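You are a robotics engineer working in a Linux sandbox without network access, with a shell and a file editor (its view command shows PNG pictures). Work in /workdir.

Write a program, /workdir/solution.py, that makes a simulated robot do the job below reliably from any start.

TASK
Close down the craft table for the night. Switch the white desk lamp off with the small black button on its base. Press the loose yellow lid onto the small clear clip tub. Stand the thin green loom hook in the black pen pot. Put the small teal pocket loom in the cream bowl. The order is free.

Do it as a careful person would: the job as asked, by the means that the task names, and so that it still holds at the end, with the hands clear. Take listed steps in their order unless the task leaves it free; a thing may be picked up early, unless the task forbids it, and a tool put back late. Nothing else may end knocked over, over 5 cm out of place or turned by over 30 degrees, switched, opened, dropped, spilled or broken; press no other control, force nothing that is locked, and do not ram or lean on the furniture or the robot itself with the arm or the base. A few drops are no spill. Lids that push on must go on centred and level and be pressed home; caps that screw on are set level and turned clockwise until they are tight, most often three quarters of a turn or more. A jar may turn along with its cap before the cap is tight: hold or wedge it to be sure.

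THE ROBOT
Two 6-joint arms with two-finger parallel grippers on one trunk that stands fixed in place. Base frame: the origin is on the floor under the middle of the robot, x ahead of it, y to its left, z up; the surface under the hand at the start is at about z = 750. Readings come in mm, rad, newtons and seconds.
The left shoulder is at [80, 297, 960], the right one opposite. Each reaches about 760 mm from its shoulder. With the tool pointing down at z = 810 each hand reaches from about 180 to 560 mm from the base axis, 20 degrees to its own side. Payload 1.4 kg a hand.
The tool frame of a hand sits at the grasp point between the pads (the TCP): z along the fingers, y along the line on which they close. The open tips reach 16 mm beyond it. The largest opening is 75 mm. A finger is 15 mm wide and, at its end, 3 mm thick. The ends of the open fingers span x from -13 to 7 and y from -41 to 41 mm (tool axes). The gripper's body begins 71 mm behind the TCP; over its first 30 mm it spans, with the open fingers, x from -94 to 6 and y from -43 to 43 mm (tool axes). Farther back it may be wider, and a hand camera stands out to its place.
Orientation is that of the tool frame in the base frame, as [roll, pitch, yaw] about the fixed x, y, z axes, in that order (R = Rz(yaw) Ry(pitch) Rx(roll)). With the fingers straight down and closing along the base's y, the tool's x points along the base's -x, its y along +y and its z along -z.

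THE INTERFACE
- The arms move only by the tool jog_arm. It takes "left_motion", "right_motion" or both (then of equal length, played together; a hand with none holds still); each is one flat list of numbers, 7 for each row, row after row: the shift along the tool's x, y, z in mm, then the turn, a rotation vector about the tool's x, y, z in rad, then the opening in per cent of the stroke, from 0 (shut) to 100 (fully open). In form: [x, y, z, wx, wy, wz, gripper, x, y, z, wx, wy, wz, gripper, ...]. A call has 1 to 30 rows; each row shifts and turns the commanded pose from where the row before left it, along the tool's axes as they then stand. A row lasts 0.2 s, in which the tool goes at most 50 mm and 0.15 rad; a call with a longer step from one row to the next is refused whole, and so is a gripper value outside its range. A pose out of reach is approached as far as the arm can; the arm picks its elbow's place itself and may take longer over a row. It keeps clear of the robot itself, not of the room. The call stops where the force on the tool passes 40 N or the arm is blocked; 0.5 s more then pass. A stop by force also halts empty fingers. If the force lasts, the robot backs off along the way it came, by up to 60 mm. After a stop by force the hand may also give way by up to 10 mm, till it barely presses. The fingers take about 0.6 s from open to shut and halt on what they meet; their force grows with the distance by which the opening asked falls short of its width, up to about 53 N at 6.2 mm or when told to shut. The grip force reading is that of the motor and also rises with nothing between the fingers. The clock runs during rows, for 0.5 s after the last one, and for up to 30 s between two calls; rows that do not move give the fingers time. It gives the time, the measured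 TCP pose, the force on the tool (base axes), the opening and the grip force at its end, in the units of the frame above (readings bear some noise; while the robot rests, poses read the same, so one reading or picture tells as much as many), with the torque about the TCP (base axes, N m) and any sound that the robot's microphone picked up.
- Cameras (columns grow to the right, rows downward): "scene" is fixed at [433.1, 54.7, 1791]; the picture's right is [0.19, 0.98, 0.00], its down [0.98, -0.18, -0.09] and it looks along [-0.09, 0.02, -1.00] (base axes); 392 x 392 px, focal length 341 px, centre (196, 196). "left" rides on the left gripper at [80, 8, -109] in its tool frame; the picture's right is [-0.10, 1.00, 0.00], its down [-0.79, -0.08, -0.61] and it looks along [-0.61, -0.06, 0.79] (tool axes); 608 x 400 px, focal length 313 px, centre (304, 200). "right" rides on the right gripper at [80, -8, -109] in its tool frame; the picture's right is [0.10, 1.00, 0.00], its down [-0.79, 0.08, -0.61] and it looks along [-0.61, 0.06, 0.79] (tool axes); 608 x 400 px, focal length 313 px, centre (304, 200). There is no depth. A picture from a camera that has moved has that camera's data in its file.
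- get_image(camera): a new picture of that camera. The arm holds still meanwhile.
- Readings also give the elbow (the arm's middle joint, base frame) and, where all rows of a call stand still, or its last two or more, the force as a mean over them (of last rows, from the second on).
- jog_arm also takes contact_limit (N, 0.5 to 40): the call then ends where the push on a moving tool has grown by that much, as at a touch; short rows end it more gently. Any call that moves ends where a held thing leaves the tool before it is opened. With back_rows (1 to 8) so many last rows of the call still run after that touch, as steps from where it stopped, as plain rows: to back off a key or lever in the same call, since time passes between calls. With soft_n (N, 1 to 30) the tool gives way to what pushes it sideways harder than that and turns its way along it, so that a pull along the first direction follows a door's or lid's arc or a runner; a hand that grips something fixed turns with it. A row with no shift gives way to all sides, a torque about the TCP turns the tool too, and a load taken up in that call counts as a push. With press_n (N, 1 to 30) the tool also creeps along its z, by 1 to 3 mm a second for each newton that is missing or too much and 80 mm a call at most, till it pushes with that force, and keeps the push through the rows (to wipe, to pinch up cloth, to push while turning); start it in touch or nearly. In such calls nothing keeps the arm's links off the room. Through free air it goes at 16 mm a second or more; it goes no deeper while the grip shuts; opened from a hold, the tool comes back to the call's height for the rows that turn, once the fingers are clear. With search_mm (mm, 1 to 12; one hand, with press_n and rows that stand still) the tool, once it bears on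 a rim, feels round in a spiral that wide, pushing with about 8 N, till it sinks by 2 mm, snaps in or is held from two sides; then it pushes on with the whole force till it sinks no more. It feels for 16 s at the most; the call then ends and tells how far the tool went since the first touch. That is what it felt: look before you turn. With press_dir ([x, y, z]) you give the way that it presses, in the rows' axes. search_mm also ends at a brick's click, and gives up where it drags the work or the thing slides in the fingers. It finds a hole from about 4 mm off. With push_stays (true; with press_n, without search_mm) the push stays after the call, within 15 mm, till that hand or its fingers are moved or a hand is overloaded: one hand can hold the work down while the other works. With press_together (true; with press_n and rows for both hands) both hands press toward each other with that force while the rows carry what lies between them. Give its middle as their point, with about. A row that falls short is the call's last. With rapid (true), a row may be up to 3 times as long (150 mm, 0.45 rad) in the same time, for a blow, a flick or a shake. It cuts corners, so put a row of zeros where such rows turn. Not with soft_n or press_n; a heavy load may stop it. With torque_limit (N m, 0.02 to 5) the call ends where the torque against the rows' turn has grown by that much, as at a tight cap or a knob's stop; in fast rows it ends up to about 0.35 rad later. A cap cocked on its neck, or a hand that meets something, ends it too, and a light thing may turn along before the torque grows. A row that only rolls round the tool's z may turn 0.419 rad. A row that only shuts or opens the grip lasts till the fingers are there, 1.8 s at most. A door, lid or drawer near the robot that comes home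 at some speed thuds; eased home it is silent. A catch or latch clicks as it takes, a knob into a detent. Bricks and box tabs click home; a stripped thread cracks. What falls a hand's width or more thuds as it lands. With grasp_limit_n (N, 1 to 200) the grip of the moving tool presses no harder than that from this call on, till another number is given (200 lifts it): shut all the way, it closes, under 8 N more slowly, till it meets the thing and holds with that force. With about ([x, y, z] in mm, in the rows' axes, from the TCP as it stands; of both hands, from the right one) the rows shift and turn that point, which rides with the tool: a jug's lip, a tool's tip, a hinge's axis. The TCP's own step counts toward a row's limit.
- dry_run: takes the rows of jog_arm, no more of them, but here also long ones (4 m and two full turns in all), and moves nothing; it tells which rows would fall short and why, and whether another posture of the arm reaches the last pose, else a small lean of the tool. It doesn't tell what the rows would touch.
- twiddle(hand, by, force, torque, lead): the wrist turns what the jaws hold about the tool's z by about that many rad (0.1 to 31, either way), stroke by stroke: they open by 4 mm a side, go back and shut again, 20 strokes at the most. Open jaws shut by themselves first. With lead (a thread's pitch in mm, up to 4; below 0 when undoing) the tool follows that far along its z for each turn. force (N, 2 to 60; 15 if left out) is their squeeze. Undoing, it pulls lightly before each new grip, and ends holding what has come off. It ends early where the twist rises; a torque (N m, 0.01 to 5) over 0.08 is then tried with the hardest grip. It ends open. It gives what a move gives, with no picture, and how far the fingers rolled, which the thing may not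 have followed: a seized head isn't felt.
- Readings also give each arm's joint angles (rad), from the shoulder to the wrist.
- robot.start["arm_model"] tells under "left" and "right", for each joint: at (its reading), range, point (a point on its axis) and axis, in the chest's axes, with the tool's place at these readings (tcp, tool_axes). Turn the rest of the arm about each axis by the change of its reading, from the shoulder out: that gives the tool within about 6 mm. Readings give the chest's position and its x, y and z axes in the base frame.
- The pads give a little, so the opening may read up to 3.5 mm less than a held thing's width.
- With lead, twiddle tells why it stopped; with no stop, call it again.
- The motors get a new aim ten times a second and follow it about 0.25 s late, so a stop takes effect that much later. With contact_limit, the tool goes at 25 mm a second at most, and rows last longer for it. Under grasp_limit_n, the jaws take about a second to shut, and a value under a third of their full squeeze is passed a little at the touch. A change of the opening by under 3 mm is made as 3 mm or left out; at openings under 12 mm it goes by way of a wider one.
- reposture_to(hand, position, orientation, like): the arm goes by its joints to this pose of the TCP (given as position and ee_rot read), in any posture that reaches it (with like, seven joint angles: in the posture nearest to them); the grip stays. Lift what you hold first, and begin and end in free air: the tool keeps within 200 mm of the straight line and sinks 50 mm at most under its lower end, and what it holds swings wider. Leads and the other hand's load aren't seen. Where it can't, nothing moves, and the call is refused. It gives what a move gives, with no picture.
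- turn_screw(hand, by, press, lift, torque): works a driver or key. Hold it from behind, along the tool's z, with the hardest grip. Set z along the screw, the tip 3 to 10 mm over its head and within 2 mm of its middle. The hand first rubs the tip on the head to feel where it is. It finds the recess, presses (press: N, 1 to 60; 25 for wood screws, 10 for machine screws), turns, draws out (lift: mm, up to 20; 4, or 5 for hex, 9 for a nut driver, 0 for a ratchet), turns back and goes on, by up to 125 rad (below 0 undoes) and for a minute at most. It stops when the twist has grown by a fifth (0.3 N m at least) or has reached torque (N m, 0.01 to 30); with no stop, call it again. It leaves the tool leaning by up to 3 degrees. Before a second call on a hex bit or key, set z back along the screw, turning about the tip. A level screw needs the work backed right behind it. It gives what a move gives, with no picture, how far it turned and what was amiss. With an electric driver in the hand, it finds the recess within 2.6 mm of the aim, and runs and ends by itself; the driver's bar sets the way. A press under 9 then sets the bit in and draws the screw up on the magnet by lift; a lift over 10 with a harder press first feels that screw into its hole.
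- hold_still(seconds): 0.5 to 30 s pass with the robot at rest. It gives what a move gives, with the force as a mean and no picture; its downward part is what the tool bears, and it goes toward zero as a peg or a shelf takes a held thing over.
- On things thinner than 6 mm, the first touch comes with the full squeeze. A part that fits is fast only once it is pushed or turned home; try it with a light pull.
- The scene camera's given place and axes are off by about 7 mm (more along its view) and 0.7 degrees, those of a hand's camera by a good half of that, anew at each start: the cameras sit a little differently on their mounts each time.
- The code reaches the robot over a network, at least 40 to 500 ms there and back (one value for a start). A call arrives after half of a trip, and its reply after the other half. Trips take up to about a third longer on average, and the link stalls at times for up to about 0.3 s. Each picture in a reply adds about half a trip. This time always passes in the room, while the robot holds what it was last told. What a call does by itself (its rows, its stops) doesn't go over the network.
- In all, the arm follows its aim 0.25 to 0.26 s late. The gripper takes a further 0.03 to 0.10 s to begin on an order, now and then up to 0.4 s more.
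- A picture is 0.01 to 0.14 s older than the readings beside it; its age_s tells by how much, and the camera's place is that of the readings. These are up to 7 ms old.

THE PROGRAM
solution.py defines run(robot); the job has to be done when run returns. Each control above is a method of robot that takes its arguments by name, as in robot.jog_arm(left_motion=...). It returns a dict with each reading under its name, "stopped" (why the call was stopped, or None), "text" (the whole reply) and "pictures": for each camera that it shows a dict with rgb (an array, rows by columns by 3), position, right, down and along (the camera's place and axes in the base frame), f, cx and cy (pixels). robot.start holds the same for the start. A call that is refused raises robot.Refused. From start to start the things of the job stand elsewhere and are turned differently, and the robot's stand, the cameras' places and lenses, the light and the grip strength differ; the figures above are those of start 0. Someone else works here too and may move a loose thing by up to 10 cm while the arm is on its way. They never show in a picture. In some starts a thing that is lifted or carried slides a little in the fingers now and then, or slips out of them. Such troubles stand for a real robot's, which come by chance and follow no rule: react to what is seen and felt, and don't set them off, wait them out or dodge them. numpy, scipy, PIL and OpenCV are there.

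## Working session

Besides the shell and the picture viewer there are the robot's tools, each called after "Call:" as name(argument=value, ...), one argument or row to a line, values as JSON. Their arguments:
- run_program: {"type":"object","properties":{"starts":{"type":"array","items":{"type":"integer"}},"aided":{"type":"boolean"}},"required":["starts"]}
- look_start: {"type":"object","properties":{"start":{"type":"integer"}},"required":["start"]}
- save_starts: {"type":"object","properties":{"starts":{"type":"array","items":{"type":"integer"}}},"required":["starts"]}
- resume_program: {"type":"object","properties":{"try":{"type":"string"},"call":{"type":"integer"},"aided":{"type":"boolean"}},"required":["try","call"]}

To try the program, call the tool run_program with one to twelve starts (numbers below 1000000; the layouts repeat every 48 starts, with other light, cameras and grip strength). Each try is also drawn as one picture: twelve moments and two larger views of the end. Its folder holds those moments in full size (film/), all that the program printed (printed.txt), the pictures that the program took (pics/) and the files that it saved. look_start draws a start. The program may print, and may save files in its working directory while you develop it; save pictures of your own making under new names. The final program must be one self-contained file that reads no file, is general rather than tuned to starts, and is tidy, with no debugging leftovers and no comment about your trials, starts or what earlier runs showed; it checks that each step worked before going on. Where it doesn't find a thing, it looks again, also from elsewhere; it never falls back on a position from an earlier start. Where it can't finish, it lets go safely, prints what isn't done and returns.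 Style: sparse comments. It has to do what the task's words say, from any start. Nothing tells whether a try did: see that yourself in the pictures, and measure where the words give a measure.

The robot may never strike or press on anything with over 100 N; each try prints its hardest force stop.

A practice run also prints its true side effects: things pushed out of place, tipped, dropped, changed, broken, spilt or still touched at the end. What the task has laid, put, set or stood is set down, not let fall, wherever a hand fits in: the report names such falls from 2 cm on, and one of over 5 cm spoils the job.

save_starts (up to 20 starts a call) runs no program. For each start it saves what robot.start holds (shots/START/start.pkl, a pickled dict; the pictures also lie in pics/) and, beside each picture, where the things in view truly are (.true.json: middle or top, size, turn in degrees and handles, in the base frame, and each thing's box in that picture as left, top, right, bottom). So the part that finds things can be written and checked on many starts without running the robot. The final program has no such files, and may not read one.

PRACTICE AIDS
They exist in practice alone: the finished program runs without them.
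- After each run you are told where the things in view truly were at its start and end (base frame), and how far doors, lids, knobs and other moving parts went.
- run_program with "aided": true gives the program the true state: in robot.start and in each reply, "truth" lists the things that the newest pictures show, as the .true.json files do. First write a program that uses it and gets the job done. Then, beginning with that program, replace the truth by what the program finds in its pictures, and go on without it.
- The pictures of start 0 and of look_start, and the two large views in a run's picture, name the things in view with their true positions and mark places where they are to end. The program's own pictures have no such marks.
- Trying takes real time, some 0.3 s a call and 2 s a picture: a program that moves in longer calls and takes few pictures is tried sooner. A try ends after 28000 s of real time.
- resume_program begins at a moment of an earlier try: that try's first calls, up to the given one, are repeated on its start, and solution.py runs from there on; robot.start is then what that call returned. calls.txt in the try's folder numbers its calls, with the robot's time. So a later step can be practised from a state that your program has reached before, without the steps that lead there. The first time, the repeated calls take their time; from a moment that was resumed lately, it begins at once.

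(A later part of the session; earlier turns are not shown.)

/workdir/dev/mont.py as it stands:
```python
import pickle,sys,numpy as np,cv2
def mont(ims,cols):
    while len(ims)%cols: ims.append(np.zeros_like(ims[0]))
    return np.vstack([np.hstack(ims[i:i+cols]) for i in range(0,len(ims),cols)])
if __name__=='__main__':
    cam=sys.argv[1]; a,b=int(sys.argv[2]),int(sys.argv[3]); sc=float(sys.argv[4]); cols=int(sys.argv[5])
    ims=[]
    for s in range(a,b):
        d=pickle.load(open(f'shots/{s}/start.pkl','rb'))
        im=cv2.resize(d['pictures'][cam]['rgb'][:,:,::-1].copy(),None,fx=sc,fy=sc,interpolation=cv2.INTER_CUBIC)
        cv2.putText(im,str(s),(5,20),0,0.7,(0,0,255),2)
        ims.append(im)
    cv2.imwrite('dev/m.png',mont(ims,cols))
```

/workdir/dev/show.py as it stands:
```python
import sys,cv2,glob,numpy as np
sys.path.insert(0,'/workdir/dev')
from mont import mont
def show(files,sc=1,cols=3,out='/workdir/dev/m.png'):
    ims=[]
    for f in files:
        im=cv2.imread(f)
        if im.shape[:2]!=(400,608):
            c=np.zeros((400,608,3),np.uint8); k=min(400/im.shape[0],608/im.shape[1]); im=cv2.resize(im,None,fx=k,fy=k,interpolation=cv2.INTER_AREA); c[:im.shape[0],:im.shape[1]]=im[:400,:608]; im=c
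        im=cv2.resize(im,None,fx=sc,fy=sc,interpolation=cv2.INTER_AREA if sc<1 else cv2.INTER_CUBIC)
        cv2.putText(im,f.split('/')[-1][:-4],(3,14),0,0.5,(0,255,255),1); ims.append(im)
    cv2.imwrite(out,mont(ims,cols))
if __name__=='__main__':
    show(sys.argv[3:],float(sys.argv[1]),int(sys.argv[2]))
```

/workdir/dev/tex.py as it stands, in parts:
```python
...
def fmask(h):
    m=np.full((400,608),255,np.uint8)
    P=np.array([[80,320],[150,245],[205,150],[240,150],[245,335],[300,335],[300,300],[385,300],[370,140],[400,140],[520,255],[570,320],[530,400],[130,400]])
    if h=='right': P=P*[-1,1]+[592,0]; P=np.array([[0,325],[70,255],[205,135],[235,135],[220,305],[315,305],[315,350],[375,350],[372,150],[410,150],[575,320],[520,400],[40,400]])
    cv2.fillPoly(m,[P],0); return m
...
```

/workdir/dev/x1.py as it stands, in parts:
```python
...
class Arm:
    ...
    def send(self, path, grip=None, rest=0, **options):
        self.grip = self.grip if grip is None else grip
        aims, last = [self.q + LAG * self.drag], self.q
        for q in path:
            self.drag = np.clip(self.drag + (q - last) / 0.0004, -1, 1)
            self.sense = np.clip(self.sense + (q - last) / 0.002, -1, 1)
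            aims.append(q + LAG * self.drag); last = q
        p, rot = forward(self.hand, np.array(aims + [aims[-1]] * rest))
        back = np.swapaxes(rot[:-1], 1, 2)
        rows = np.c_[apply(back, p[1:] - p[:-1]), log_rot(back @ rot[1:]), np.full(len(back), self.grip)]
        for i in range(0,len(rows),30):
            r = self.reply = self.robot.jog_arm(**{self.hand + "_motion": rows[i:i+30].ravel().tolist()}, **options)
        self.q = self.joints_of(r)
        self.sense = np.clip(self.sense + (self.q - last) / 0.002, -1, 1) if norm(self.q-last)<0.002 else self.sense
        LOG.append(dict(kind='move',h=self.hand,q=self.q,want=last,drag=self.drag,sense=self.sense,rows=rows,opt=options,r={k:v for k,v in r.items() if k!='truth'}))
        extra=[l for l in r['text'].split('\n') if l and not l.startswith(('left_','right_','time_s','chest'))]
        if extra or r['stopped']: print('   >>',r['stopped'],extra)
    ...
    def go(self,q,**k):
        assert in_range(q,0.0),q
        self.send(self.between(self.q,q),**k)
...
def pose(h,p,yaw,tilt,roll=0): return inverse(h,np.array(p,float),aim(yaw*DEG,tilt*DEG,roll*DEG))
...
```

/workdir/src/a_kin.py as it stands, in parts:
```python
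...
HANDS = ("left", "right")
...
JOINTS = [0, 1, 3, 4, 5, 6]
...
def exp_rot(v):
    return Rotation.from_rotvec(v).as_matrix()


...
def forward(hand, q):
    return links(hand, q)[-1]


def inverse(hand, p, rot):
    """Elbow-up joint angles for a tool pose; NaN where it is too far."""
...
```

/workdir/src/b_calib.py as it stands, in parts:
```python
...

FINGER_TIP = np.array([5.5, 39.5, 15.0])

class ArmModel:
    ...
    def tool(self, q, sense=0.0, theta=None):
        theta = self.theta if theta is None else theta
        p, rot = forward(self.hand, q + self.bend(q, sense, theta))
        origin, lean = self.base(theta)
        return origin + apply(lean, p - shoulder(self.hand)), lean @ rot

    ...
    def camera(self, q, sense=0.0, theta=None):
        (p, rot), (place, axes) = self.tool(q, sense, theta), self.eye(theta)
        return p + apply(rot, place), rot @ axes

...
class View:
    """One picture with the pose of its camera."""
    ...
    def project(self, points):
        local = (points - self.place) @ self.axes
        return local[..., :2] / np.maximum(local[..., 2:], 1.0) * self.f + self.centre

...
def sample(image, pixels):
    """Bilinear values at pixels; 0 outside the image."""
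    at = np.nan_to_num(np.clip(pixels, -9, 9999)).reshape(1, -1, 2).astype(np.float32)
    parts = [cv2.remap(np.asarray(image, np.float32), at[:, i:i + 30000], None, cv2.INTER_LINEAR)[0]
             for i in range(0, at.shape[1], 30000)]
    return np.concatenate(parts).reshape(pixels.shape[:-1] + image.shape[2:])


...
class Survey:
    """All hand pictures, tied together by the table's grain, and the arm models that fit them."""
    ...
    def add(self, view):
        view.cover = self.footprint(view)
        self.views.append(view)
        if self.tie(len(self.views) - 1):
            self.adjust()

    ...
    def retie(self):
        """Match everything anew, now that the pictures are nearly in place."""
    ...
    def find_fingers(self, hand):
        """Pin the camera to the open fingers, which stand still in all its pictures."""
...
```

Call:
run_program(
  starts=[0],
)

```text
start 0: the program ran to its end; ended at 125 s after 80 calls; force stops 0; side effects: none; picture: runs/005_start0/film.png
truly, at the start (base frame, mm): desk lamp switch middle [720.0, 183.0, 772.0], slid to -0.0 (shut 0.0, open 2.0); clip tub middle [405.0, 211.0, 765.0], turned 87.0 degrees; spare loom hook middle [296.0, 222.0, 753.0], turned 163.0 degrees; pen pot top [231.0, 38.0, 754.0], turned -31.0 degrees; pocket loom middle [393.0, 111.0, 761.0], turned -169.0 degrees; sorting bowl top [374.0, -54.0, 757.0], turned 108.0 degrees; pencil middle [203.0, 22.0, 839.0], turned 31.0 degrees; pencil middle [259.0, 54.0, 839.0], turned -150.0 degrees; pen middle [232.0, 9.0, 825.0], turned 89.0 degrees; pen middle [255.0, 23.0, 825.0], turned 151.0 degrees; pen middle [232.0, 66.0, 825.0], turned -95.0 degrees; marker pen middle [218.0, 48.0, 821.0], turned 75.0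 degrees; pen pot middle [231.0, 38.0, 799.0], turned -31.0 degrees; sorting bowl middle [374.0, -54.0, 769.0], turned 108.0 degrees; lid middle [540.0, 250.0, 755.0], turned -90.0 degrees
truly, at the end (base frame, mm): clip tub middle [405.0, 211.0, 765.0], turned 87.0 degrees; spare loom hook middle [296.0, 222.0, 753.0], turned 163.0 degrees; pen pot top [231.0, 38.0, 754.0], turned -31.0 degrees; pocket loom middle [393.0, 111.0, 761.0], turned -169.0 degrees; sorting bowl top [374.0, -54.0, 757.0], turned 108.0 degrees; pencil middle [203.0, 22.0, 839.0], turned 31.0 degrees; pen middle [232.0, 9.0, 825.0], turned 89.0 degrees; pen middle [255.0, 23.0, 825.0], turned 151.0 degrees; pencil middle [259.0, 54.0, 839.0], turned -150.0 degrees; C-clip middle [417.0, 217.0, 755.0], turned -84.0 degrees; marker pen middle [218.0, 48.0, 821.0], turned 75.0 degrees; pen middle [232.0, 66.0, 825.0], turned -95.0 degrees; pen pot middle [231.0, 38.0, 799.0], turned -31.0 degrees; sorting bowl middle [374.0, -54.0, 769.0], turned 108.0 degrees; lid middle [540.0, 250.0, 755.0], turned -90.0 degrees; desk lamp middle [715.0, 269.0, 978.0], turned -143.0 degrees
truly, parts that move: desk lamp switch slides from 0 (shut) to 2 (open) mm: -0 at the start, -0 to -0 on the way, -0 at the end
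>> None ["left joints allow a turn about the tool's z of: [2.094, -2.269]"]
l [ -1.4   5.    2.6 -10.3   6.4  -0.8] [ 4.7 -6.1  3.1  1.2 -1.8 10.3] [-1.7 -3.9  2.4 -6.   4.9 -5.3] [ 1.9  8.4 -1.5  5.5 -4.5  4.5] [-1.3 -1.6 -1.6]
   >> None ["left joints allow a turn about the tool's z of: [2.618, -1.571]"]
   >> None ["left joints allow a turn about the tool's z of: [2.793, -1.571]"]
   >> None ["left joints allow a turn about the tool's z of: [2.793, -1.396]"]
   >> None ["left joints allow a turn about the tool's z of: [2.618, -1.571]"]
l [-4.2 -6.9 -3.2  0.5 -7.7 -6.9] [-0.2  2.5  2.6 -5.2  4.2 -3. ] [ 1.2  1.   0.1  5.3 -0.9  5.8] [-4.7 -0.4 -2.1  1.9 -0.4 -7. ] [-0.1  1.9  0.6]
   >> None ["left joints allow a turn about the tool's z of: [1.222, -2.793]"]
   >> None ["left joints allow a turn about the tool's z of: [1.222, -2.967]"]
   >> None ["left joints allow a turn about the tool's z of: [1.222, -2.967]"]
   >> None ["left joints allow a turn about the tool's z of: [1.396, -2.793]"]
l [ 4.3  7.2 -8.   3.7  4.4  7.9] [-1.  -1.8  6.8 -9.3 -5.7 -0.5] [ 1.9  0.2 -3.3  6.5  2.1 -2.6] [-0.5 -0.4  4.3 -9.7 -4.   6. ] [ 0.8 -0.7 -1.2]
   >> None ["left joints allow a turn about the tool's z of: [1.396, -2.793]"]
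   >> None ["left joints allow a turn about the tool's z of: [1.396, -2.793]"]
   >> None ["left joints allow a turn about the tool's z of: [1.396, -2.793]"]
   >> None ["left joints allow a turn about the tool's z of: [1.396, -2.793]"]
   >> None ["right joints allow a turn about the tool's z of: [2.094, -2.094]"]
   >> None ["left joints allow a turn about the tool's z of: [2.094, -2.094]"]
   >> None ["right joints allow a turn about the tool's z of: [2.618, -1.571]"]
   >> None ["right joints allow a turn about the tool's z of: [2.094, -1.92]"]
   >> None ["left joints allow a turn about the tool's z of: [1.222, -2.967]"]
   >> None ["left joints allow a turn about the tool's z of: [0.349, -3.84]"]
   >> None ["left joints allow a turn about the tool's z of: [2.967, -1.222]"]
   >> None ["left joints allow a turn about the tool's z of: [3.84, -0.349]"]
   >> None ["left joints allow a turn about the tool's z of: [1.745, -2.443]"]
   >> None ["left joints allow a turn about the tool's z of: [3.316, -0.873]"]
   >> None ["left joints allow a turn about the tool's z of: [2.094, -2.094]"]
   >> None ["right joints allow a turn about the tool's z of: [3.316, -1.047]"]
   >> None ["right joints allow a turn about the tool's z of: [3.665, -0.698]"]
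```

```bash
cd /workdir && cat > dev/l1.py <<'EOF'
import sys,pickle
exec(open('src/a_kin.py').read())
np.set_printoptions(precision=1,suppress=True,linewidth=200,formatter={'float':lambda x:'%6.1f'%x})
L=pickle.load(open(sys.argv[1]+'/log.pkl','rb'));st=L[0]
cmd={h:[np.array(st[h+'_position']),Rotation.from_euler('xyz',st[h+'_ee_rot']).as_matrix()] for h in HANDS}
pq={h:inverse(h,*cmd[h]) for h in HANDS};pc=dict(pq)
for e in L[1:]:
    if e['kind']!='move':continue
    h=e['h'];p,R=cmd[h]
    for r in e['rows']: p=p+R@r[:3];R=R@exp_rot(r[3:6])
    cmd[h]=p,R;c=inverse(h,p,R)
    print(h[0],len(e['rows']),'%.1f'%e['r']['time_s'],'dcmd',np.clip((c-pc[h])*1e3,-999,999),'lag',(c-e['q'])*1e3,'F',np.array(e['r'][h+'_force']));pc[h]=c;pq[h]=e['q']
EOF
python3 dev/l1.py runs/005_start0; ls runs/005_start0/pics/*.png | wc -l; python3 dev/show.py 0.8 3 $(ls runs/005_start0/pics/*.png | tail -12)
```

```text
r 8 2.2 dcmd [-300.2 -151.7  192.3 -138.8  -14.8 -825.1] lag [  -5.4  -17.1   14.4   -8.5   -5.6   -5.5] F [   2.0    1.7    0.8]
r 8 4.8 dcmd [-169.4 -132.5  166.8 -210.4   34.1 -692.7] lag [  -4.5   -9.0    6.4   -3.2    0.6   -7.4] F [   5.1    2.4    2.4]
r 25 10.8 dcmd [-297.3  210.6 -200.4  449.9  -28.2  999.0] lag [  -5.5    9.5   -8.2    4.5   -2.0    7.0] F [  -2.5    0.8   -0.8]
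r 14 14.7 dcmd [  17.8 -280.7  287.7 -643.1  -13.8 -780.5] lag [  -0.1   -7.6    7.5  -11.4   -0.4   -5.1] F [   1.5   -0.5    0.1]
r 7 17.1 dcmd [-158.9  225.5  103.3  139.4   25.5  -63.1] lag [  -1.5    8.8    8.3    1.3    3.4   -1.7] F [   0.7    0.8    0.8]
r 1 18.0 dcmd [  11.5  -28.4    3.9    1.1  -18.6   14.0] lag [   3.3  -11.7    6.2    0.3   -2.9    5.6] F [   4.6   -0.4   -0.3]
r 1 18.9 dcmd [  -7.2   23.6  -16.3  -10.8   17.4  -16.8] lag [   1.7   11.4   -7.9   -5.5    8.0    1.5] F [  -4.5    0.1   -0.5]
r 1 19.7 dcmd [  10.3    1.1   -0.1   14.0  -13.2   20.0] lag [   1.5    8.6   -7.5    1.6   -3.0    2.8] F [  -6.8    0.2   -1.2]
r 11 22.9 dcmd [ -88.9  -36.1  -15.9 -329.5  -59.3  620.1] lag [  -4.5   -8.7   -1.5  -11.4   -7.2    7.8] F [  -1.1    0.6   -0.9]
r 1 23.8 dcmd [   0.1   26.9   20.0   -3.3   -2.4    5.3] lag [  -1.9    9.2    3.2    2.5   -1.9    3.7] F [  -1.1   -0.2    1.6]
r 1 24.7 dcmd [   8.4  -26.0  -23.3   23.9   17.3  -16.0] lag [   0.7  -12.7   -9.1    2.4    2.2   -7.8] F [   2.8   -1.9   -1.4]
r 1 25.6 dcmd [  -9.6    0.1   15.9  -20.1  -19.9    0.1] lag [  -4.0  -10.8    5.9   -2.4   -4.4   -4.0] F [  -1.2    1.1   -1.1]
r 20 30.6 dcmd [ 174.8  256.9 -257.1  370.6   75.0 -999.0] lag [   2.9   10.7   -7.7    4.7    5.8   -4.3] F [  -2.2    0.2    0.3]
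r 1 31.4 dcmd [   1.2  -23.2   13.8  -12.9  -11.5    0.0] lag [   1.8  -12.0    6.1   -8.3   -0.1   -4.5] F [   0.7    0.3   -2.0]
r 1 32.3 dcmd [  -7.1   -0.7    1.8   -2.9   15.7   -0.6] lag [  -1.5   -8.4    3.4   -2.3    7.0   -2.4] F [   3.8    0.3   -0.1]
r 1 33.2 dcmd [   8.6   25.6  -17.8   15.9  -15.8   14.1] lag [  -0.3   12.8   -7.9   -2.0   -6.8   -1.7] F [  -6.3   -1.0    0.1]
l 8 35.8 dcmd [ 352.2  173.3 -190.2  -66.8    7.6 -178.8] lag [  -0.6    7.4   -4.9   -6.7    0.1   -8.6] F [  -1.3    0.5    0.0]
l 8 38.4 dcmd [-176.5 -150.9  176.2 -209.2   15.3 -694.6] lag [  -2.8  -11.8    7.7   -6.9   -0.1   -9.6] F [   4.6   -1.6    1.5]
l 25 44.3 dcmd [-294.5  205.4 -196.0  445.8  -22.6  999.0] lag [  -5.0    5.6   -5.1    4.8   -3.7    7.8] F [  -0.9    0.3   -0.8]
l 14 48.0 dcmd [  16.7 -282.8  289.9 -639.0  -13.4 -776.2] lag [   3.0  -15.7   14.7  -16.1   -1.4   -5.6] F [   2.7   -0.1    0.8]
l 7 50.4 dcmd [-156.8  223.1  107.3  132.9   24.7  -66.0] lag [  -2.8    4.0    7.9    5.1    2.3   -4.0] F [   0.4   -1.0    1.7]
l 1 51.3 dcmd [   7.3  -27.0  -16.7   10.3  -18.3   12.9] lag [  -1.7  -11.8   -9.3    3.9   -7.8   -2.3] F [  -1.7    0.8   -3.2]
l 1 52.2 dcmd [ -10.6   28.2   -3.2  -11.2   13.8  -22.2] lag [  -5.8   14.2  -11.8   -0.1   -0.6   -8.8] F [  -3.8   -2.0   -0.2]
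l 1 53.1 dcmd [   7.7    3.9   -2.4   16.0  -16.8   17.2] lag [  -1.7    5.7  -10.3    4.4   -8.1   -1.5] F [  -2.3   -0.2   -0.8]
l 11 56.3 dcmd [ -84.7  -40.8  -15.3 -332.2  -57.5  628.6] lag [  -3.2   -8.5   -7.8   -5.8   -3.7    7.3] F [   2.4   -0.5   -1.0]
l 1 57.1 dcmd [  10.1   28.9   17.1   -0.5   19.6    6.9] lag [   2.9   11.1    3.5   -0.5    4.0   10.3] F [   3.6    1.2    2.4]
l 1 58.1 dcmd [  -0.1  -24.3  -16.8   15.1  -16.2    2.9] lag [   1.4  -11.8  -10.7    4.1   -7.1    4.5] F [   0.8    0.4   -2.4]
l 1 59.0 dcmd [  -7.2   -1.0   -0.0  -15.3   12.8  -17.8] lag [   0.1  -11.3   -8.6   -7.8    5.2   -0.5] F [  -3.9   -1.7   -2.3]
l 20 63.9 dcmd [ 177.9  256.1 -244.9  365.6   57.9 -999.0] lag [   1.2    4.4   -3.7    0.6   -0.3   -9.6] F [  -7.8    0.3   -1.1]
l 1 64.8 dcmd [ -10.5  -29.1   22.0  -13.6  -16.6   -7.9] lag [  -3.9  -15.7    3.5   -0.0   -6.7   -9.2] F [   4.7    0.1   -1.4]
l 1 65.7 dcmd [   7.0   23.7  -20.7   19.2   17.8    0.0] lag [   0.2    6.0   -7.0    3.3    3.2   -7.1] F [  -3.5   -0.1   -0.7]
l 1 66.6 dcmd [  -7.9    0.1   17.3  -16.5  -14.2   14.6] lag [  -5.3    6.7    2.6    3.0   -4.8   -1.1] F [   0.6    0.0    1.5]
l 1 68.0 dcmd [   0.0    0.0    0.0    0.0    0.0    0.0] lag [  -4.1    6.5    2.8    1.8   -0.3    1.0] F [   0.1    0.0    1.0]
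l 1 69.6 dcmd [   0.0    0.0    0.0    0.0    0.0    0.0] lag [  -4.4    6.4    2.5    2.2   -0.3   -2.2] F [   0.6   -0.2    0.7]
l 1 70.9 dcmd [   0.0    0.0    0.0    0.0    0.0    0.0] lag [  -4.5    5.0    4.3    0.4   -1.6   -2.3] F [   0.2   -0.6    1.5]
l 1 72.5 dcmd [   0.0    0.0    0.0    0.0    0.0    0.0] lag [  -4.4    5.2    3.5    0.9   -1.6   -2.3] F [   0.4   -1.2    1.3]
r 8 75.1 dcmd [ 146.4 -192.2 -181.7  169.7   -7.2  664.0] lag [   1.4   -7.7   -3.3   -2.9   -0.9    3.2] F [   5.2   -0.8   -0.4]
l 10 77.8 dcmd [ 497.8   84.9 -463.3  379.9   20.3  745.0] lag [   4.9    8.2  -18.2   16.7    5.0    8.4] F [  -0.5    1.2    0.0]
r 20 82.9 dcmd [ 281.3 -474.5  796.8 -999.0 -767.6 -459.8] lag [  -1.6   -7.3   12.1  -10.7   -7.4   -3.4] F [   6.1    0.6    2.9]
r 5 84.9 dcmd [ -97.3  -87.2  207.3 -603.3 -192.1  371.2] lag [  -6.0   -7.8   18.5  -22.9   -6.7    8.5] F [   3.0    1.0    1.0]
l 12 88.2 dcmd [  87.9  -72.1   81.5  -28.8  -18.3 -789.5] lag [   4.1  -14.1    2.5   -3.7   -5.5   -7.8] F [   5.3   -2.6    1.4]
l 12 91.7 dcmd [  38.7 -141.1  206.6  -69.3   13.6 -837.4] lag [   3.4  -13.1    3.9   -2.5    1.8   -8.6] F [   4.5   -1.4    0.9]
l 36 100.5 dcmd [-218.2  151.0 -192.0   63.6  -17.4  999.0] lag [  -7.4    7.3   -8.5    0.7   -4.3    5.3] F [  -4.9    2.1   -2.2]
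l 12 103.8 dcmd [ -36.0 -169.4  219.3  -75.8   18.0  843.4] lag [  -5.1  -12.9    7.0   -6.5    4.6    4.0] F [  -1.4   -0.4   -0.5]
l 30 110.8 dcmd [ 170.7  224.9 -300.8  100.1  -14.1 -999.0] lag [   2.2    8.0   -5.4   -0.8   -2.2   -4.8] F [  -6.5    4.2   -2.7]
l 22 116.2 dcmd [-153.2 -119.7  158.5  -61.0   15.5  999.0] lag [  -7.5  -17.8   14.5   -8.6    1.1    9.0] F [   4.0   -1.7    1.4]
l 13 119.8 dcmd [-172.0 -210.7  186.5 -144.6  -12.9 -999.0] lag [  -1.9  -18.9   13.4   -5.7   -0.1   -1.5] F [   4.9   -2.3    1.8]
r 9 122.5 dcmd [ 147.9  130.4 -448.5  999.0   -8.1 -899.2] lag [   1.2   11.4   -9.2    3.5   -7.0   -8.1] F [  -3.2   -0.8   -3.4]
r 6 124.7 dcmd [  70.6   52.5 -144.2  403.2  304.1 -305.1] lag [  -1.1    7.6   -8.4   10.0    6.9  -13.2] F [  -2.3   -1.8   -2.1]
33
```

View /workdir/dev/m.png

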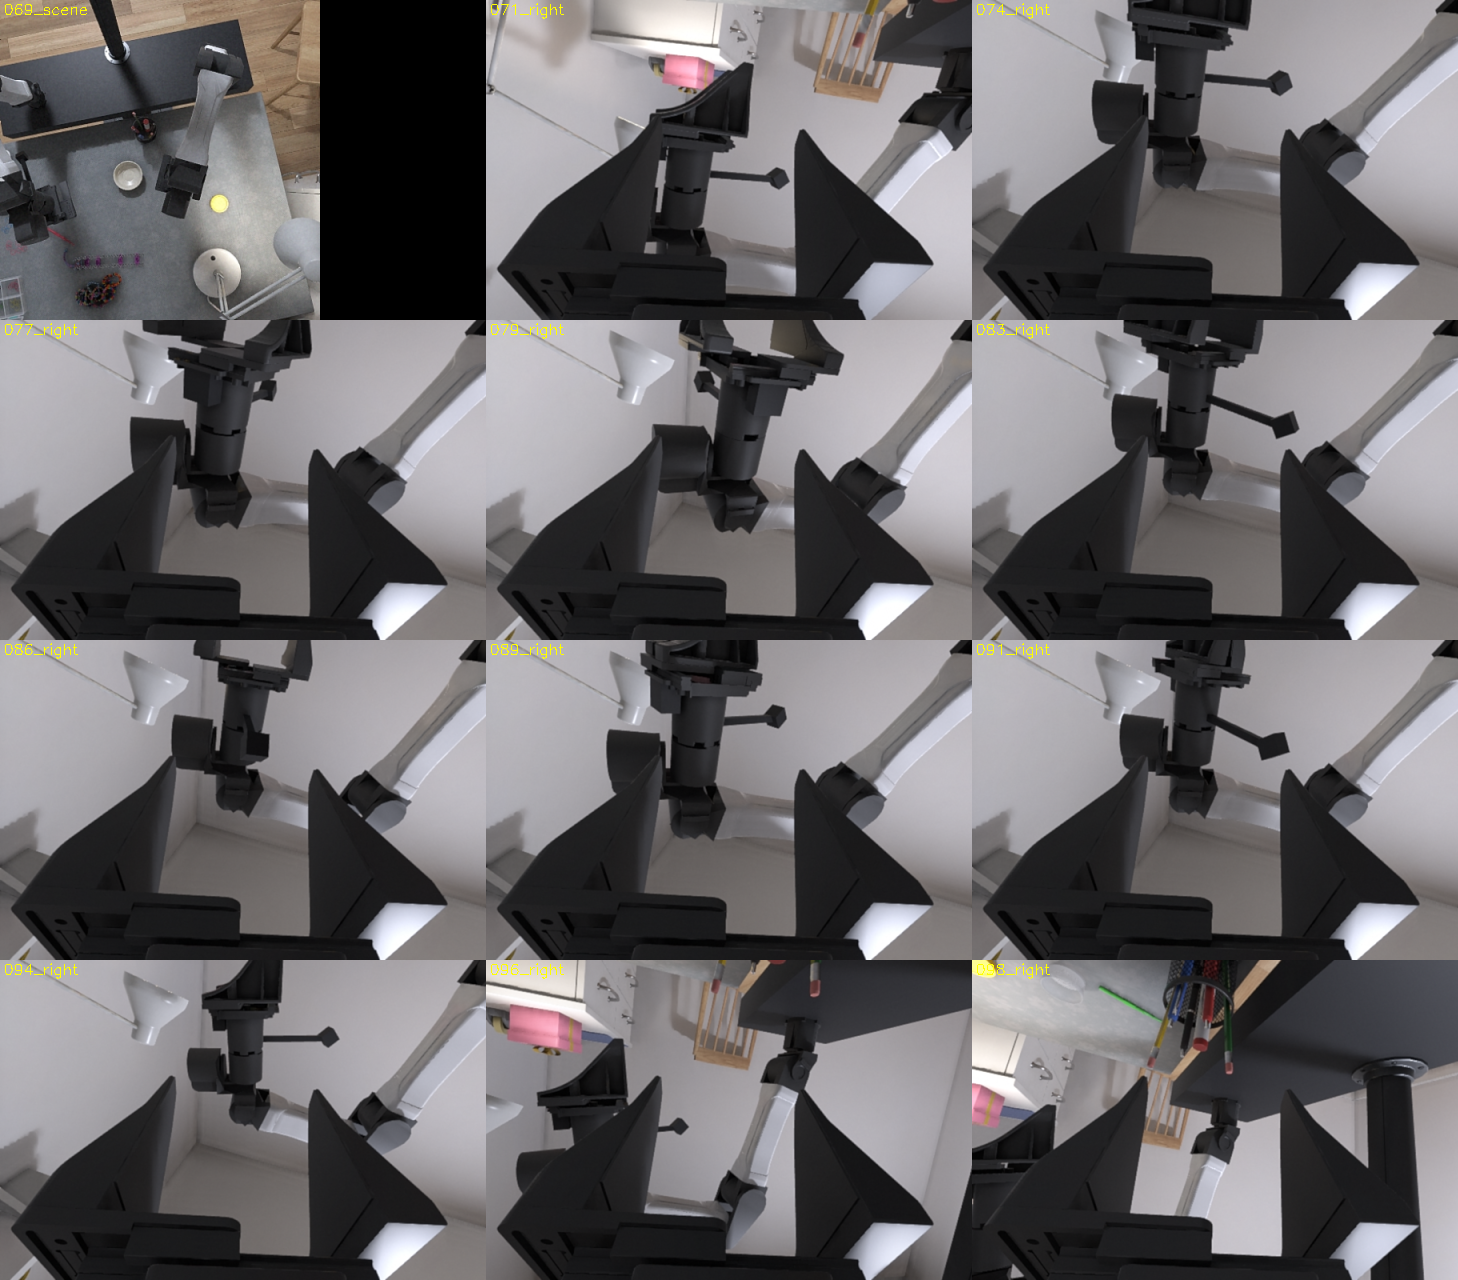

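```bash
cd /workdir && sed -i "s/'time_s','chest'))\]/'time_s','chest')) and 'joints allow' not in l]/" dev/x1.py && cat > dev/x2b.py <<'EOF'
def body(robot):
    global LAG
    LAG=LAG*0
    L=Arm(robot,'left')
    q=pose('left',[420,250,850],0,10);L.go(q)
    for i in range(4): L.send([L.q])
    for i in range(14): L.send([L.q+0.002])
    for i in range(22): L.send([L.q-0.002])
    for n in 1,3,8:
        for s in 1,1,-1,-1:
            L.send(L.q+s*0.03*np.linspace(0,1,n+1)[1:,None]*np.ones(6));L.send([L.q])
    for i in range(6): L.send([L.q+np.array([0.002,0,0,0,0,0])])
EOF
cat src/a_kin.py src/b_calib.py dev/x1.py dev/x2b.py > solution.py
```

```text
(no output)
```

Call:
run_program(
  starts=[0],
)

```text
start 0: the program ran to its end; ended at 72 s after 71 calls; force stops 0; side effects: none; picture: runs/006_start0/film.png
truly, at the start (base frame, mm): desk lamp switch middle [720.0, 183.0, 772.0], slid to -0.0 (shut 0.0, open 2.0); clip tub middle [405.0, 211.0, 765.0], turned 87.0 degrees; spare loom hook middle [296.0, 222.0, 753.0], turned 163.0 degrees; pen pot top [231.0, 38.0, 754.0], turned -31.0 degrees; pocket loom middle [393.0, 111.0, 761.0], turned -169.0 degrees; sorting bowl top [374.0, -54.0, 757.0], turned 108.0 degrees; pencil middle [203.0, 22.0, 839.0], turned 31.0 degrees; pencil middle [259.0, 54.0, 839.0], turned -150.0 degrees; pen middle [232.0, 9.0, 825.0], turned 89.0 degrees; pen middle [255.0, 23.0, 825.0], turned 151.0 degrees; pen middle [232.0, 66.0, 825.0], turned -95.0 degrees; marker pen middle [218.0, 48.0, 821.0], turned 75.0 degrees; pen pot middle [231.0, 38.0, 799.0], turned -31.0 degrees; sorting bowl middle [374.0, -54.0, 769.0], turned 108.0 degrees; lid middle [540.0, 250.0, 755.0], turned -90.0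 degrees
truly, at the end (base frame, mm): desk lamp switch middle [720.0, 183.0, 772.0], slid to -0.0 (shut 0.0, open 2.0); clip tub middle [405.0, 211.0, 765.0], turned 87.0 degrees; spare loom hook middle [296.0, 222.0, 753.0], turned 163.0 degrees; pen pot top [231.0, 38.0, 754.0], turned -31.0 degrees; pocket loom middle [393.0, 111.0, 761.0], turned -169.0 degrees; sorting bowl top [374.0, -54.0, 757.0], turned 108.0 degrees; lid middle [540.0, 250.0, 755.0], turned -90.0 degrees; pencil middle [203.0, 22.0, 839.0], turned 31.0 degrees; pencil middle [259.0, 54.0, 839.0], turned -150.0 degrees; pen middle [232.0, 9.0, 825.0], turned 89.0 degrees; pen middle [255.0, 23.0, 825.0], turned 151.0 degrees; pen middle [232.0, 66.0, 825.0], turned -95.0 degrees; marker pen middle [218.0, 48.0, 821.0], turned 75.0 degrees; pen pot middle [231.0, 38.0, 799.0], turned -31.0 degrees; sorting bowl middle [374.0, -54.0, 769.0], turned 108.0 degrees; desk lamp middle [715.0, 269.0, 978.0], turned -143.0 degrees
truly, parts that move: desk lamp switch slides from 0 (shut) to 2 (open) mm: -0 at the start, -0 to -0 on the way, -0 at the end
```

```bash
cd /workdir && python3 dev/l1.py runs/006_start0 | awk '{print $2,$5,$6, substr($0,index($0,"lag"))}'
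```

```text
8 [ -26.6 lag [  -2.5    9.4    2.0   -2.6    1.9   -2.9] F [  -0.6   -0.7    1.9]
1 [ 0.0 lag [  -2.3    9.4    2.0   -2.6    1.9   -2.6] F [  -0.9   -0.7    1.5]
1 [ 0.0 lag [  -2.3    9.8    1.5   -2.4    1.9   -2.7] F [  -0.9   -0.6    1.1]
1 [ 0.0 lag [  -2.3    9.6    1.2   -2.1    1.9   -2.7] F [  -0.7   -0.4    0.8]
1 [ 0.0 lag [  -2.3    9.6    1.2   -2.1    1.9   -2.7] F [  -1.7   -1.1    1.2]
1 [ 2.0 lag [  -1.0    5.5    2.9   -1.7    3.3    0.7] F [   0.5   -0.4    0.6]
1 [ 2.0 lag [  -0.0    6.7    0.3    3.6    5.7    3.6] F [   2.3   -0.3    0.5]
1 [ 2.0 lag [  -1.2    7.3    1.8   -0.4    0.9    2.3] F [  -3.4   -0.9    0.6]
1 [ 2.0 lag [   1.6    7.0    1.5   -0.7    3.6    2.9] F [  -3.2    0.8   -0.3]
1 [ 2.0 lag [   3.6   10.5   -0.5    3.8    5.6    5.0] F [   2.0    0.0    2.3]
1 [ 2.0 lag [   1.3    6.4    3.6    1.7   -0.6    5.6] F [  -0.5    0.6    1.3]
1 [ 2.0 lag [   4.3    7.8    5.0    1.0    3.4    4.5] F [  -2.2    0.8    1.8]
1 [ 2.0 lag [   5.9    9.6    4.6    4.6    5.5    6.1] F [   1.9    0.1    2.4]
1 [ 2.0 lag [   2.2    3.8    5.7    2.3    0.8    5.3] F [  -1.2    1.3    0.1]
1 [ 2.0 lag [   4.9    6.5    3.1    2.2    3.7    7.8] F [  -3.2    0.8    1.7]
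1 [ 2.0 lag [   4.4    8.7    0.7    5.1    3.8    7.2] F [   1.8    0.5    1.0]
1 [ 2.0 lag [   3.4    8.7    2.5    6.5    2.0    1.2] F [  -0.3    0.8    2.9]
1 [ 2.0 lag [   4.2    4.9    5.8    0.5    1.8    1.7] F [  -0.8    1.1    1.0]
1 [ 2.0 lag [   6.4    6.5    4.2    2.6    4.4    3.9] F [   1.2    0.0    1.3]
1 [ -2.0 lag [   4.4    4.6    1.5    1.1    2.4    1.8] F [  -0.1    0.5    0.8]
1 [ -2.0 lag [   3.3    3.8   -1.3    0.6    0.0   -1.2] F [  -1.2   -0.8    0.0]
1 [ -2.0 lag [   0.1    1.4   -3.2   -1.1   -1.9   -2.4] F [  -2.0    1.0   -0.4]
1 [ -2.0 lag [  -0.2    0.0   -4.7    1.2   -2.7   -4.6] F [  -1.3    0.2   -0.3]
1 [ -2.0 lag [  -1.1   -2.2   -5.8    0.6   -5.5   -1.4] F [   2.1   -0.9   -1.1]
1 [ -2.0 lag [  -0.3   -5.5   -5.0   -4.1   -1.4   -4.7] F [  -3.1    0.2   -1.2]
1 [ -2.0 lag [  -2.0   -5.2   -8.7   -0.7   -4.4   -6.3] F [   1.0   -0.8   -2.0]
1 [ -2.0 lag [  -4.3   -7.1   -9.4   -2.9   -6.0   -3.3] F [  -2.5    0.1   -1.4]
1 [ -2.0 lag [  -2.6   -9.2   -7.8   -2.4   -1.8   -4.7] F [   1.4   -1.0   -0.3]
1 [ -2.0 lag [  -2.0  -10.3   -1.0   -6.9   -3.6   -3.9] F [  -2.7   -1.3   -1.7]
1 [ -2.0 lag [  -4.1  -12.3    1.1   -9.2   -6.5   -8.0] F [  -1.6   -1.3   -1.5]
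1 [ -2.0 lag [  -2.8  -13.1    0.5   -2.4   -0.9   -8.4] F [   1.1    0.3   -0.9]
1 [ -2.0 lag [  -5.0  -15.2   -1.5   -4.4   -3.3   -5.6] F [  -1.2   -0.4   -1.5]
1 [ -2.0 lag [  -6.2  -16.3   -2.9   -3.0   -7.1   -7.6] F [  -1.1   -1.5   -2.3]
1 [ -2.0 lag [  -7.9  -16.6    2.5   -4.8   -8.4   -9.1] F [   2.8   -0.2   -2.3]
1 [ -2.0 lag [  -5.1  -14.2    3.0   -1.7   -3.5   -2.9] F [  -1.7    0.6   -0.9]
1 [ -2.0 lag [  -5.7  -12.6    0.9   -2.2   -6.3   -5.4] F [   3.4   -1.5   -1.0]
1 [ -2.0 lag [  -3.8  -13.9   -1.8   -3.2   -1.0   -4.7] F [   2.6   -0.4   -0.9]
1 [ -2.0 lag [  -3.3  -13.3   -2.9   -1.5   -1.5   -4.0] F [   0.5   -0.4   -0.6]
1 [ -2.0 lag [  -5.0  -15.1   -4.8   -3.8   -3.5   -5.7] F [   0.0    0.1   -2.1]
1 [ -2.0 lag [  -7.5  -15.3   -4.8   -5.6   -6.1   -8.0] F [  -1.3   -1.5   -1.6]
1 [ -2.0 lag [  -5.9  -18.1   -2.1   -8.5   -8.7  -10.3] F [  -0.5   -0.2   -2.5]
1 [ 30.1 lag [   4.7   10.4    6.6    2.3    0.1    5.8] F [   0.5    0.4    0.9]
1 [ 0.0 lag [   4.4    8.8    8.4    0.1    0.6    7.5] F [   0.0    0.6    0.9]
1 [ 30.3 lag [   4.3   12.2   -3.9    8.7    6.6    4.0] F [  -2.2    1.2    2.5]
1 [ 0.0 lag [   3.9   11.5   -3.1    7.2    4.8    4.6] F [  -0.5    0.0    1.5]
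1 [ -29.8 lag [  -6.7  -15.2   -7.3   -6.3   -1.9   -7.9] F [   5.7   -1.2   -1.7]
1 [ 0.0 lag [  -6.6  -15.7   -6.6   -6.9   -4.1   -9.9] F [   2.1   -0.8   -2.1]
1 [ -29.9 lag [  -6.8  -18.2   -2.3   -6.2   -7.6   -7.9] F [  -3.2   -0.1   -1.5]
1 [ 0.0 lag [  -6.8  -17.6   -2.9   -5.3   -7.8   -7.9] F [  -0.8    0.3   -1.4]
3 [ 30.1 lag [   1.2   10.4   -2.1   12.4    3.5   -0.2] F [   2.4    0.2    1.6]
1 [ 0.0 lag [   1.3    8.9   -0.4   10.1    3.8   -0.1] F [   0.3    0.4    1.4]
3 [ 29.9 lag [   3.9    6.1   10.8    2.1    2.2    3.3] F [   2.3   -0.4    1.8]
1 [ 0.0 lag [   4.1    5.2   12.0    0.1    4.5    3.4] F [  -0.6    0.3    1.0]
3 [ -30.0 lag [  -6.3  -14.5  -11.0   -3.2   -6.8   -6.8] F [  -1.1   -0.6   -2.2]
1 [ 0.0 lag [  -6.3  -14.7  -10.3   -3.7   -6.8   -6.7] F [   0.7   -0.9   -1.5]
3 [ -30.1 lag [  -5.2  -17.5   -5.8   -2.3   -3.7   -4.3] F [  -1.8   -0.9   -1.3]
1 [ 0.0 lag [  -6.1  -17.0   -6.0   -1.7   -6.0   -5.2] F [   0.9   -1.5   -2.1]
8 [ 30.1 lag [   2.6   10.4   -0.3    3.7    5.1    3.2] F [  -3.4    2.6    0.7]
1 [ 0.0 lag [   2.8   10.2   -0.5    4.0    4.8    1.3] F [  -1.8    0.3    0.1]
8 [ 29.8 lag [   2.4   10.0   -0.8    0.0   -1.2    1.8] F [  -5.9    2.0    0.9]
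1 [ 0.0 lag [   2.4   10.3   -0.8    0.0   -0.1    3.8] F [  -1.7    0.8    0.3]
8 [ -30.0 lag [  -4.7  -14.4   -6.5   -5.3   -5.3   -6.5] F [  -1.8    0.0   -1.0]
1 [ 0.0 lag [  -4.3  -14.1   -6.5   -5.4   -4.2   -5.3] F [  -0.3   -0.7   -1.7]
8 [ -30.0 lag [  -5.9  -16.0   -2.6   -7.9   -4.1   -6.8] F [   3.7   -0.9   -1.7]
1 [ 0.0 lag [  -6.1  -14.1   -3.2   -6.3   -5.5   -6.9] F [   0.9   -0.6   -1.7]
1 [ 2.0 lag [  -4.4  -13.9   -3.6   -6.2   -5.5   -7.2] F [   1.4   -0.4   -2.6]
1 [ 2.0 lag [  -3.5  -14.1   -3.3   -6.3   -5.6   -8.2] F [   1.8   -1.1   -1.6]
1 [ 2.0 lag [  -2.3   -9.8   -1.7   -3.2   -5.8   -3.8] F [   3.6   -0.2   -1.2]
1 [ 2.0 lag [  -0.3  -10.0   -1.9   -2.8   -5.8   -3.8] F [   1.6   -0.5   -0.2]
1 [ 2.0 lag [  -0.1  -10.8   -1.6    0.8   -5.5   -5.5] F [   3.2   -0.8   -0.7]
1 [ 2.0 lag [   0.5  -10.2   -2.5   -0.1   -5.8   -3.0] F [   2.1   -0.8   -0.8]
```

```bash
cd /workdir && cat > dev/l2.py <<'EOF'
import sys,pickle
exec(open('src/a_kin.py').read())
np.set_printoptions(precision=1,suppress=True,linewidth=200,formatter={'float':lambda x:'%5.1f'%x})
L=pickle.load(open(sys.argv[1]+'/log.pkl','rb'));st=L[0]
D=[];pj=None
for e in L[1:]:
    if e['kind']!='move':continue
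    h=e['h'];j=np.array(e['r'][h+'_joint angles'])[JOINTS];p=np.array(e['r'][h+'_position'])
    D.append(np.r_[(e['q']-j)*1e3,forward(h,j)[0]-p])
    if pj is not None and len(D)<45: print(len(e['rows']),'dj',(j-pj)*1e3,'dq',(e['q']-pq)*1e3,'dp',p-pp)
    pj,pq,pp=j,e['q'],p
print(np.mean(D,0),np.std(D,0)*10)
EOF
python3 dev/l2.py runs/006_start0
```

```text
1 dj [  0.0   0.0   0.0   0.0   0.0   0.0] dq [ -0.3  -0.0   0.1  -0.0  -0.0  -0.3] dp [  0.0   0.1   0.0]
1 dj [  0.0   0.0   2.0   0.0   0.0   0.0] dq [  0.0  -0.3   0.5  -0.2   0.0   0.0] dp [ -0.1   0.0   0.0]
1 dj [  0.0   0.0   0.0   0.0   0.0   0.0] dq [  0.0   0.2   0.2  -0.4   0.0   0.0] dp [  0.0   0.0  -0.1]
1 dj [  0.0   2.0   0.0   0.0   0.0   0.0] dq [  0.0   0.0   0.0   0.0   0.0   0.0] dp [  0.0   0.0   0.0]
1 dj [  0.0   5.0   0.0   2.0   0.0  -2.0] dq [  0.6   6.1   0.4   1.6   0.6  -1.3] dp [ -1.2   0.1  -2.2]
1 dj [  0.0   0.0   3.0  -3.0   0.0   2.0] dq [  1.1   0.8   4.5  -3.3  -0.4  -0.9] dp [ -0.9  -0.3  -1.3]
1 dj [  4.0   3.0   0.0   7.0   5.0   1.0] dq [  3.1   1.4   0.5   6.0   6.7   3.3] dp [ -1.8   0.1  -0.6]
1 dj [  0.0   2.0   2.0   1.0   2.0   0.0] dq [ -0.7   2.3   2.3   2.3  -0.7   1.4] dp [ -1.6   0.3  -1.3]
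1 dj [  0.0   0.0   5.0  -3.0   0.0   0.0] dq [ -0.0  -1.5   3.9  -2.5  -0.0  -0.0] dp [ -0.6   0.1  -0.4]
1 dj [  3.0   4.0   0.0   3.0   7.0   2.0] dq [  4.3   6.1  -2.0   4.1   8.2   1.5] dp [ -1.0  -0.1  -1.6]
1 dj [  0.0   1.0   0.0   2.0  -2.0   5.0] dq [ -1.0   0.6   0.6   2.6  -2.1   3.1] dp [ -0.9   0.0  -0.3]
1 dj [  0.0   0.0   2.0   0.0   0.0   0.0] dq [  0.4   0.2   2.4  -1.6  -0.1   0.4] dp [ -0.5  -0.1  -0.6]
1 dj [  5.0   7.0   2.0   5.0   7.0   4.0] dq [  5.7   7.9   0.9   4.3   6.6   2.9] dp [ -2.4  -0.7  -2.8]
1 dj [  0.0   0.0   3.0   0.0   0.0  -2.0] dq [ -0.7  -0.7   4.5   2.1  -0.9  -0.5] dp [ -2.0   0.4  -0.7]
1 dj [  2.0   0.0   4.0   0.0   0.0   2.0] dq [  2.6  -0.2   4.4  -0.9   1.9   2.6] dp [ -1.4  -0.5  -0.9]
1 dj [  4.0   2.0   2.0   0.0   5.0  10.0] dq [  2.9   2.0   0.2   0.6   3.6   8.1] dp [ -0.5  -0.7  -0.7]
1 dj [  0.0   5.0   0.0   7.0   2.0   0.0] dq [  1.3   5.7  -1.2   8.0   2.2   1.5] dp [ -2.2   0.2  -1.5]
1 dj [  0.0   0.0   3.0   0.0   0.0   0.0] dq [ -0.3   0.5   3.6  -0.1  -0.6  -0.2] dp [ -1.3   0.2  -0.9]
1 dj [  1.0   0.0   0.0   0.0   0.0   0.0] dq [  0.0  -0.2   0.7  -0.5   0.0   0.0] dp [ -0.1   0.0  -0.1]
1 dj [ -1.0   0.0   0.0   0.0  -2.0   0.0] dq [ -0.9  -1.2   0.7  -1.5   0.4   1.0] dp [  0.3   0.3   0.2]
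1 dj [  1.0   0.0   0.0   0.0   2.0   0.0] dq [  1.2   0.4  -0.1  -0.3  -0.1  -0.8] dp [  0.0  -0.4  -0.1]
1 dj [ -1.0   0.0   0.0  -5.0  -2.0   0.0] dq [ -1.7  -0.6  -0.4  -4.2  -1.2   0.2] dp [  1.3   0.2   0.2]
1 dj [ -2.0   0.0  -2.0   0.0   0.0  -3.0] dq [ -1.0   0.2  -0.9  -1.4   0.7  -5.2] dp [  0.7   0.6   0.1]
1 dj [ -4.0   0.0  -1.0   2.0  -5.0   0.0] dq [ -2.9   1.3  -2.8   2.7  -6.1   1.3] dp [  0.2  -0.1   0.2]
1 dj [  0.0   0.0  -2.0  -4.0   0.0   0.0] dq [ -0.2  -2.3   1.7  -5.4   0.9  -0.3] dp [  1.0   0.1   0.3]
1 dj [  0.0   0.0   0.0   0.0   0.0  -5.0] dq [  0.2  -0.1  -1.3   0.2  -0.4  -4.9] dp [  0.4   0.0   0.3]
1 dj [ -3.0  -2.0  -2.0  -5.0  -7.0   0.0] dq [ -3.7   0.1  -3.6  -2.5  -6.3  -0.6] dp [  1.9   0.0   0.7]
1 dj [ -2.0   0.0 -10.0   3.0   0.0  -2.0] dq [ -2.6  -0.9  -8.7   2.5  -0.3  -2.7] dp [  2.7   0.6   2.2]
1 dj [  0.0   0.0  -4.0   0.0   2.0   0.0] dq [  0.1  -0.0  -4.1   0.3   0.9   2.1] dp [  1.4  -0.2   0.9]
1 dj [ -3.0  -1.0   0.0  -8.0  -7.0  -2.0] dq [ -3.3  -1.2  -1.3  -8.8  -7.7  -1.6] dp [  2.7  -0.4   0.6]
1 dj [  0.0   0.0   0.0   0.0   0.0  -3.0] dq [  0.2   0.0  -0.0   0.0   0.3  -4.8] dp [  0.0   0.2   0.0]
1 dj [ -2.0  -2.0   0.0  -5.0   0.0   0.0] dq [ -0.8  -0.9  -0.6  -3.3   1.7   0.1] dp [  1.2   0.4   0.4]
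1 dj [  0.0   0.0 -10.0   3.0   0.0   0.0] dq [ -0.3  -1.6  -7.4  -0.2  -0.8  -0.5] dp [  2.8  -0.4   2.2]
1 dj [ -4.0  -5.0   0.0  -7.0  -7.0  -9.0] dq [ -4.8  -4.4  -2.6  -5.1  -7.0  -8.2] dp [  2.7   0.6   2.1]
1 dj [ -3.0  -4.0   0.0  -2.0   0.0  -2.0] dq [ -1.4  -3.6   0.1  -1.5   0.8   0.5] dp [  0.8   0.5   1.2]
1 dj [ -4.0   0.0  -2.0   0.0  -7.0  -2.0] dq [ -3.9  -0.7   0.7  -0.9  -7.4  -2.7] dp [  0.1   0.3   0.1]
1 dj [ -1.0  -3.0   0.0  -3.0   0.0  -1.0] dq [ -2.6  -2.6  -0.9  -3.8  -1.6  -2.7] dp [  1.6   0.6   1.1]
1 dj [  0.0   0.0   0.0   0.0   0.0   0.0] dq [ -0.3  -0.2  -0.1   0.3  -0.0  -0.3] dp [  0.0   0.1   0.1]
1 dj [  0.0  -2.0  -2.0  -2.0   0.0   1.0] dq [  0.5  -1.9  -2.0  -0.1   0.6   0.4] dp [  0.9  -0.2   1.1]
1 dj [ -4.0   0.0  -3.0   2.0   0.0  -1.0] dq [ -3.6   0.9  -4.7   0.9   0.5   0.4] dp [  1.5   1.2   0.8]
1 dj [ 21.0   4.0  17.0  21.0  22.0  14.0] dq [ 19.5   1.3  21.3  18.9  23.0  13.1] dp [-12.5  -2.2  -5.3]
1 dj [  0.0   0.0   2.0   0.0   0.0  -2.0] dq [  0.3   1.5  -1.8   2.2  -0.5  -1.7] dp [ -0.1  -0.1  -0.1]
1 dj [ 30.0  29.0  40.0  22.0  23.0  33.0] dq [ 30.4  27.0  42.0  21.7  22.9  33.8] dp [-24.3  -4.4 -17.1]
[ -0.2  -0.1  -0.2   0.3  -0.0  -0.2   0.0  -0.1  -0.1] [  6.5   8.8  11.3  11.1   8.4  10.1   2.7   2.5   2.4]
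```

```bash
cd /workdir && export OPENBLAS_NUM_THREADS=1 && cat > dev/sv.py <<'EOF'
import sys,pickle,time
exec(open('/workdir/src/a_kin.py').read()+open('/workdir/src/b_calib.py').read())
sys.path.insert(0,'/workdir/dev'); from tex import fmask
from mont import mont
np.set_printoptions(precision=2,suppress=True,linewidth=190)
def qof(r,h): return inverse(h,np.array(r[h+'_position']),Rotation.from_euler('xyz',r[h+'_ee_rot']).as_matrix())
def survey(run,nf=14):
    L=pickle.load(open(run+'/log.pkl','rb'));S=Survey(L[0]);n=0
    for e in L[1:]:
        if e['kind']!='shot': continue
        h=e['h'];v=View(e['pic'],h,e['q'],e['sense']);v.free=(fmask(h)>0).astype(np.uint8);v.place,v.axes=S.models[h].camera(v.q,v.sense);v.r=e['r'];v.e=e;S.add(v);n+=1
        if n==nf:
            for h in HANDS:
                if any(v.hand==h for v in S.views): S.find_fingers(h)
            S.retie()
    print([v.ties for v in S.views]);return S,L
EOF
sed -i 's/FINGER_TIP = np.array(\[5.5, 39.5, 15.0\])/FINGER_TIP = np.array([5.3, 39.5, 16.0])/' src/b_calib.py
cat > dev/g1.py <<'EOF'
exec(open('dev/sv.py').read())
S,L=survey('runs/005_start0');pickle.dump(S,open('runs/005_start0/S.pkl','wb'))
for h in HANDS:
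    m=S.models[h];th=m.theta;print(h,np.degrees(th[:6]),np.degrees(th[6:9]),np.degrees(th[9:15]),th[15:18],np.degrees(th[18:20]),th[20:23],np.degrees(th[23:]),len(m.tips))
V=S.views[18:];ims=[]
for k,ax in (0,(0,2)),(8,(0,2)),(9,(0,2)),(3,(1,2)):
    v=V[k];p,R=S.models['left'].tool(qof(v.r,'left'))
    a,b=np.meshgrid(np.arange(-190,130,.5),np.arange(-300,40,.5));P=np.zeros(a.shape+(3,));P[...,ax[0]]=a+(0 if ax[0]==0 else 30);P[...,2]=b
    if ax[0]==1:P[...,0]=-44
    im=np.clip(255*(sample(v.rgb,v.project(p+P@R.T))/255)**.5,0,255).astype(np.uint8)[...,::-1].copy()
    for x in range(-150,130,50):
        c=int((x+190-(0 if ax[0]==0 else 30))*2);cv2.line(im,(c,0),(c,700),(0,200,255),1);cv2.putText(im,str(x),(c,12),0,.4,(0,0,255))
    for z in range(-250,40,50): cv2.line(im,(0,(z+300)*2),(700,(z+300)*2),(0,200,255),1);cv2.putText(im,str(z),(0,(z+300)*2),0,.4,(0,0,255))
    print(k,(v.place-p)@R);ims.append(im)
cv2.imwrite('dev/m.png',mont(ims,2))
EOF
python3 dev/g1.py
```

```text
[17, 8, 8, 12, 6, 6, 7, 15, 8, 10, 10, 7, 6, 12, 8, 7, 6, 6, 0, 0, 0, 0, 0, 0, 0, 0, 0, 0, 3]
left [-0.66  0.25  0.65  0.39  0.35 -0.61] [0.17 0.25 0.41] [ 0.1  -0.01 -0.03  0.05 -0.01  0.04] [4.62 0.12 0.07] [-0.   -0.83] [ 3.83 -0.16 -2.97] [-0.07  0.04  0.06] 2
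right [ 1.27  0.18 -0.13 -2.73  1.51  0.3 ] [ 0.12 -0.03  0.55] [ 0.11 -0.01 -0.04  0.01  0.    0.02] [-4.62 -0.12  1.38] [-0.06 -0.32] [-8.19  0.23  6.31] [-0.21 -0.35 -0.46] 2
0 [ -77.22 -312.07  -33.58]
8 [  -8.9  -402.25  -14.98]
9 [   2.78 -420.75  -33.11]
3 [-281.33  117.26  -41.34]
```

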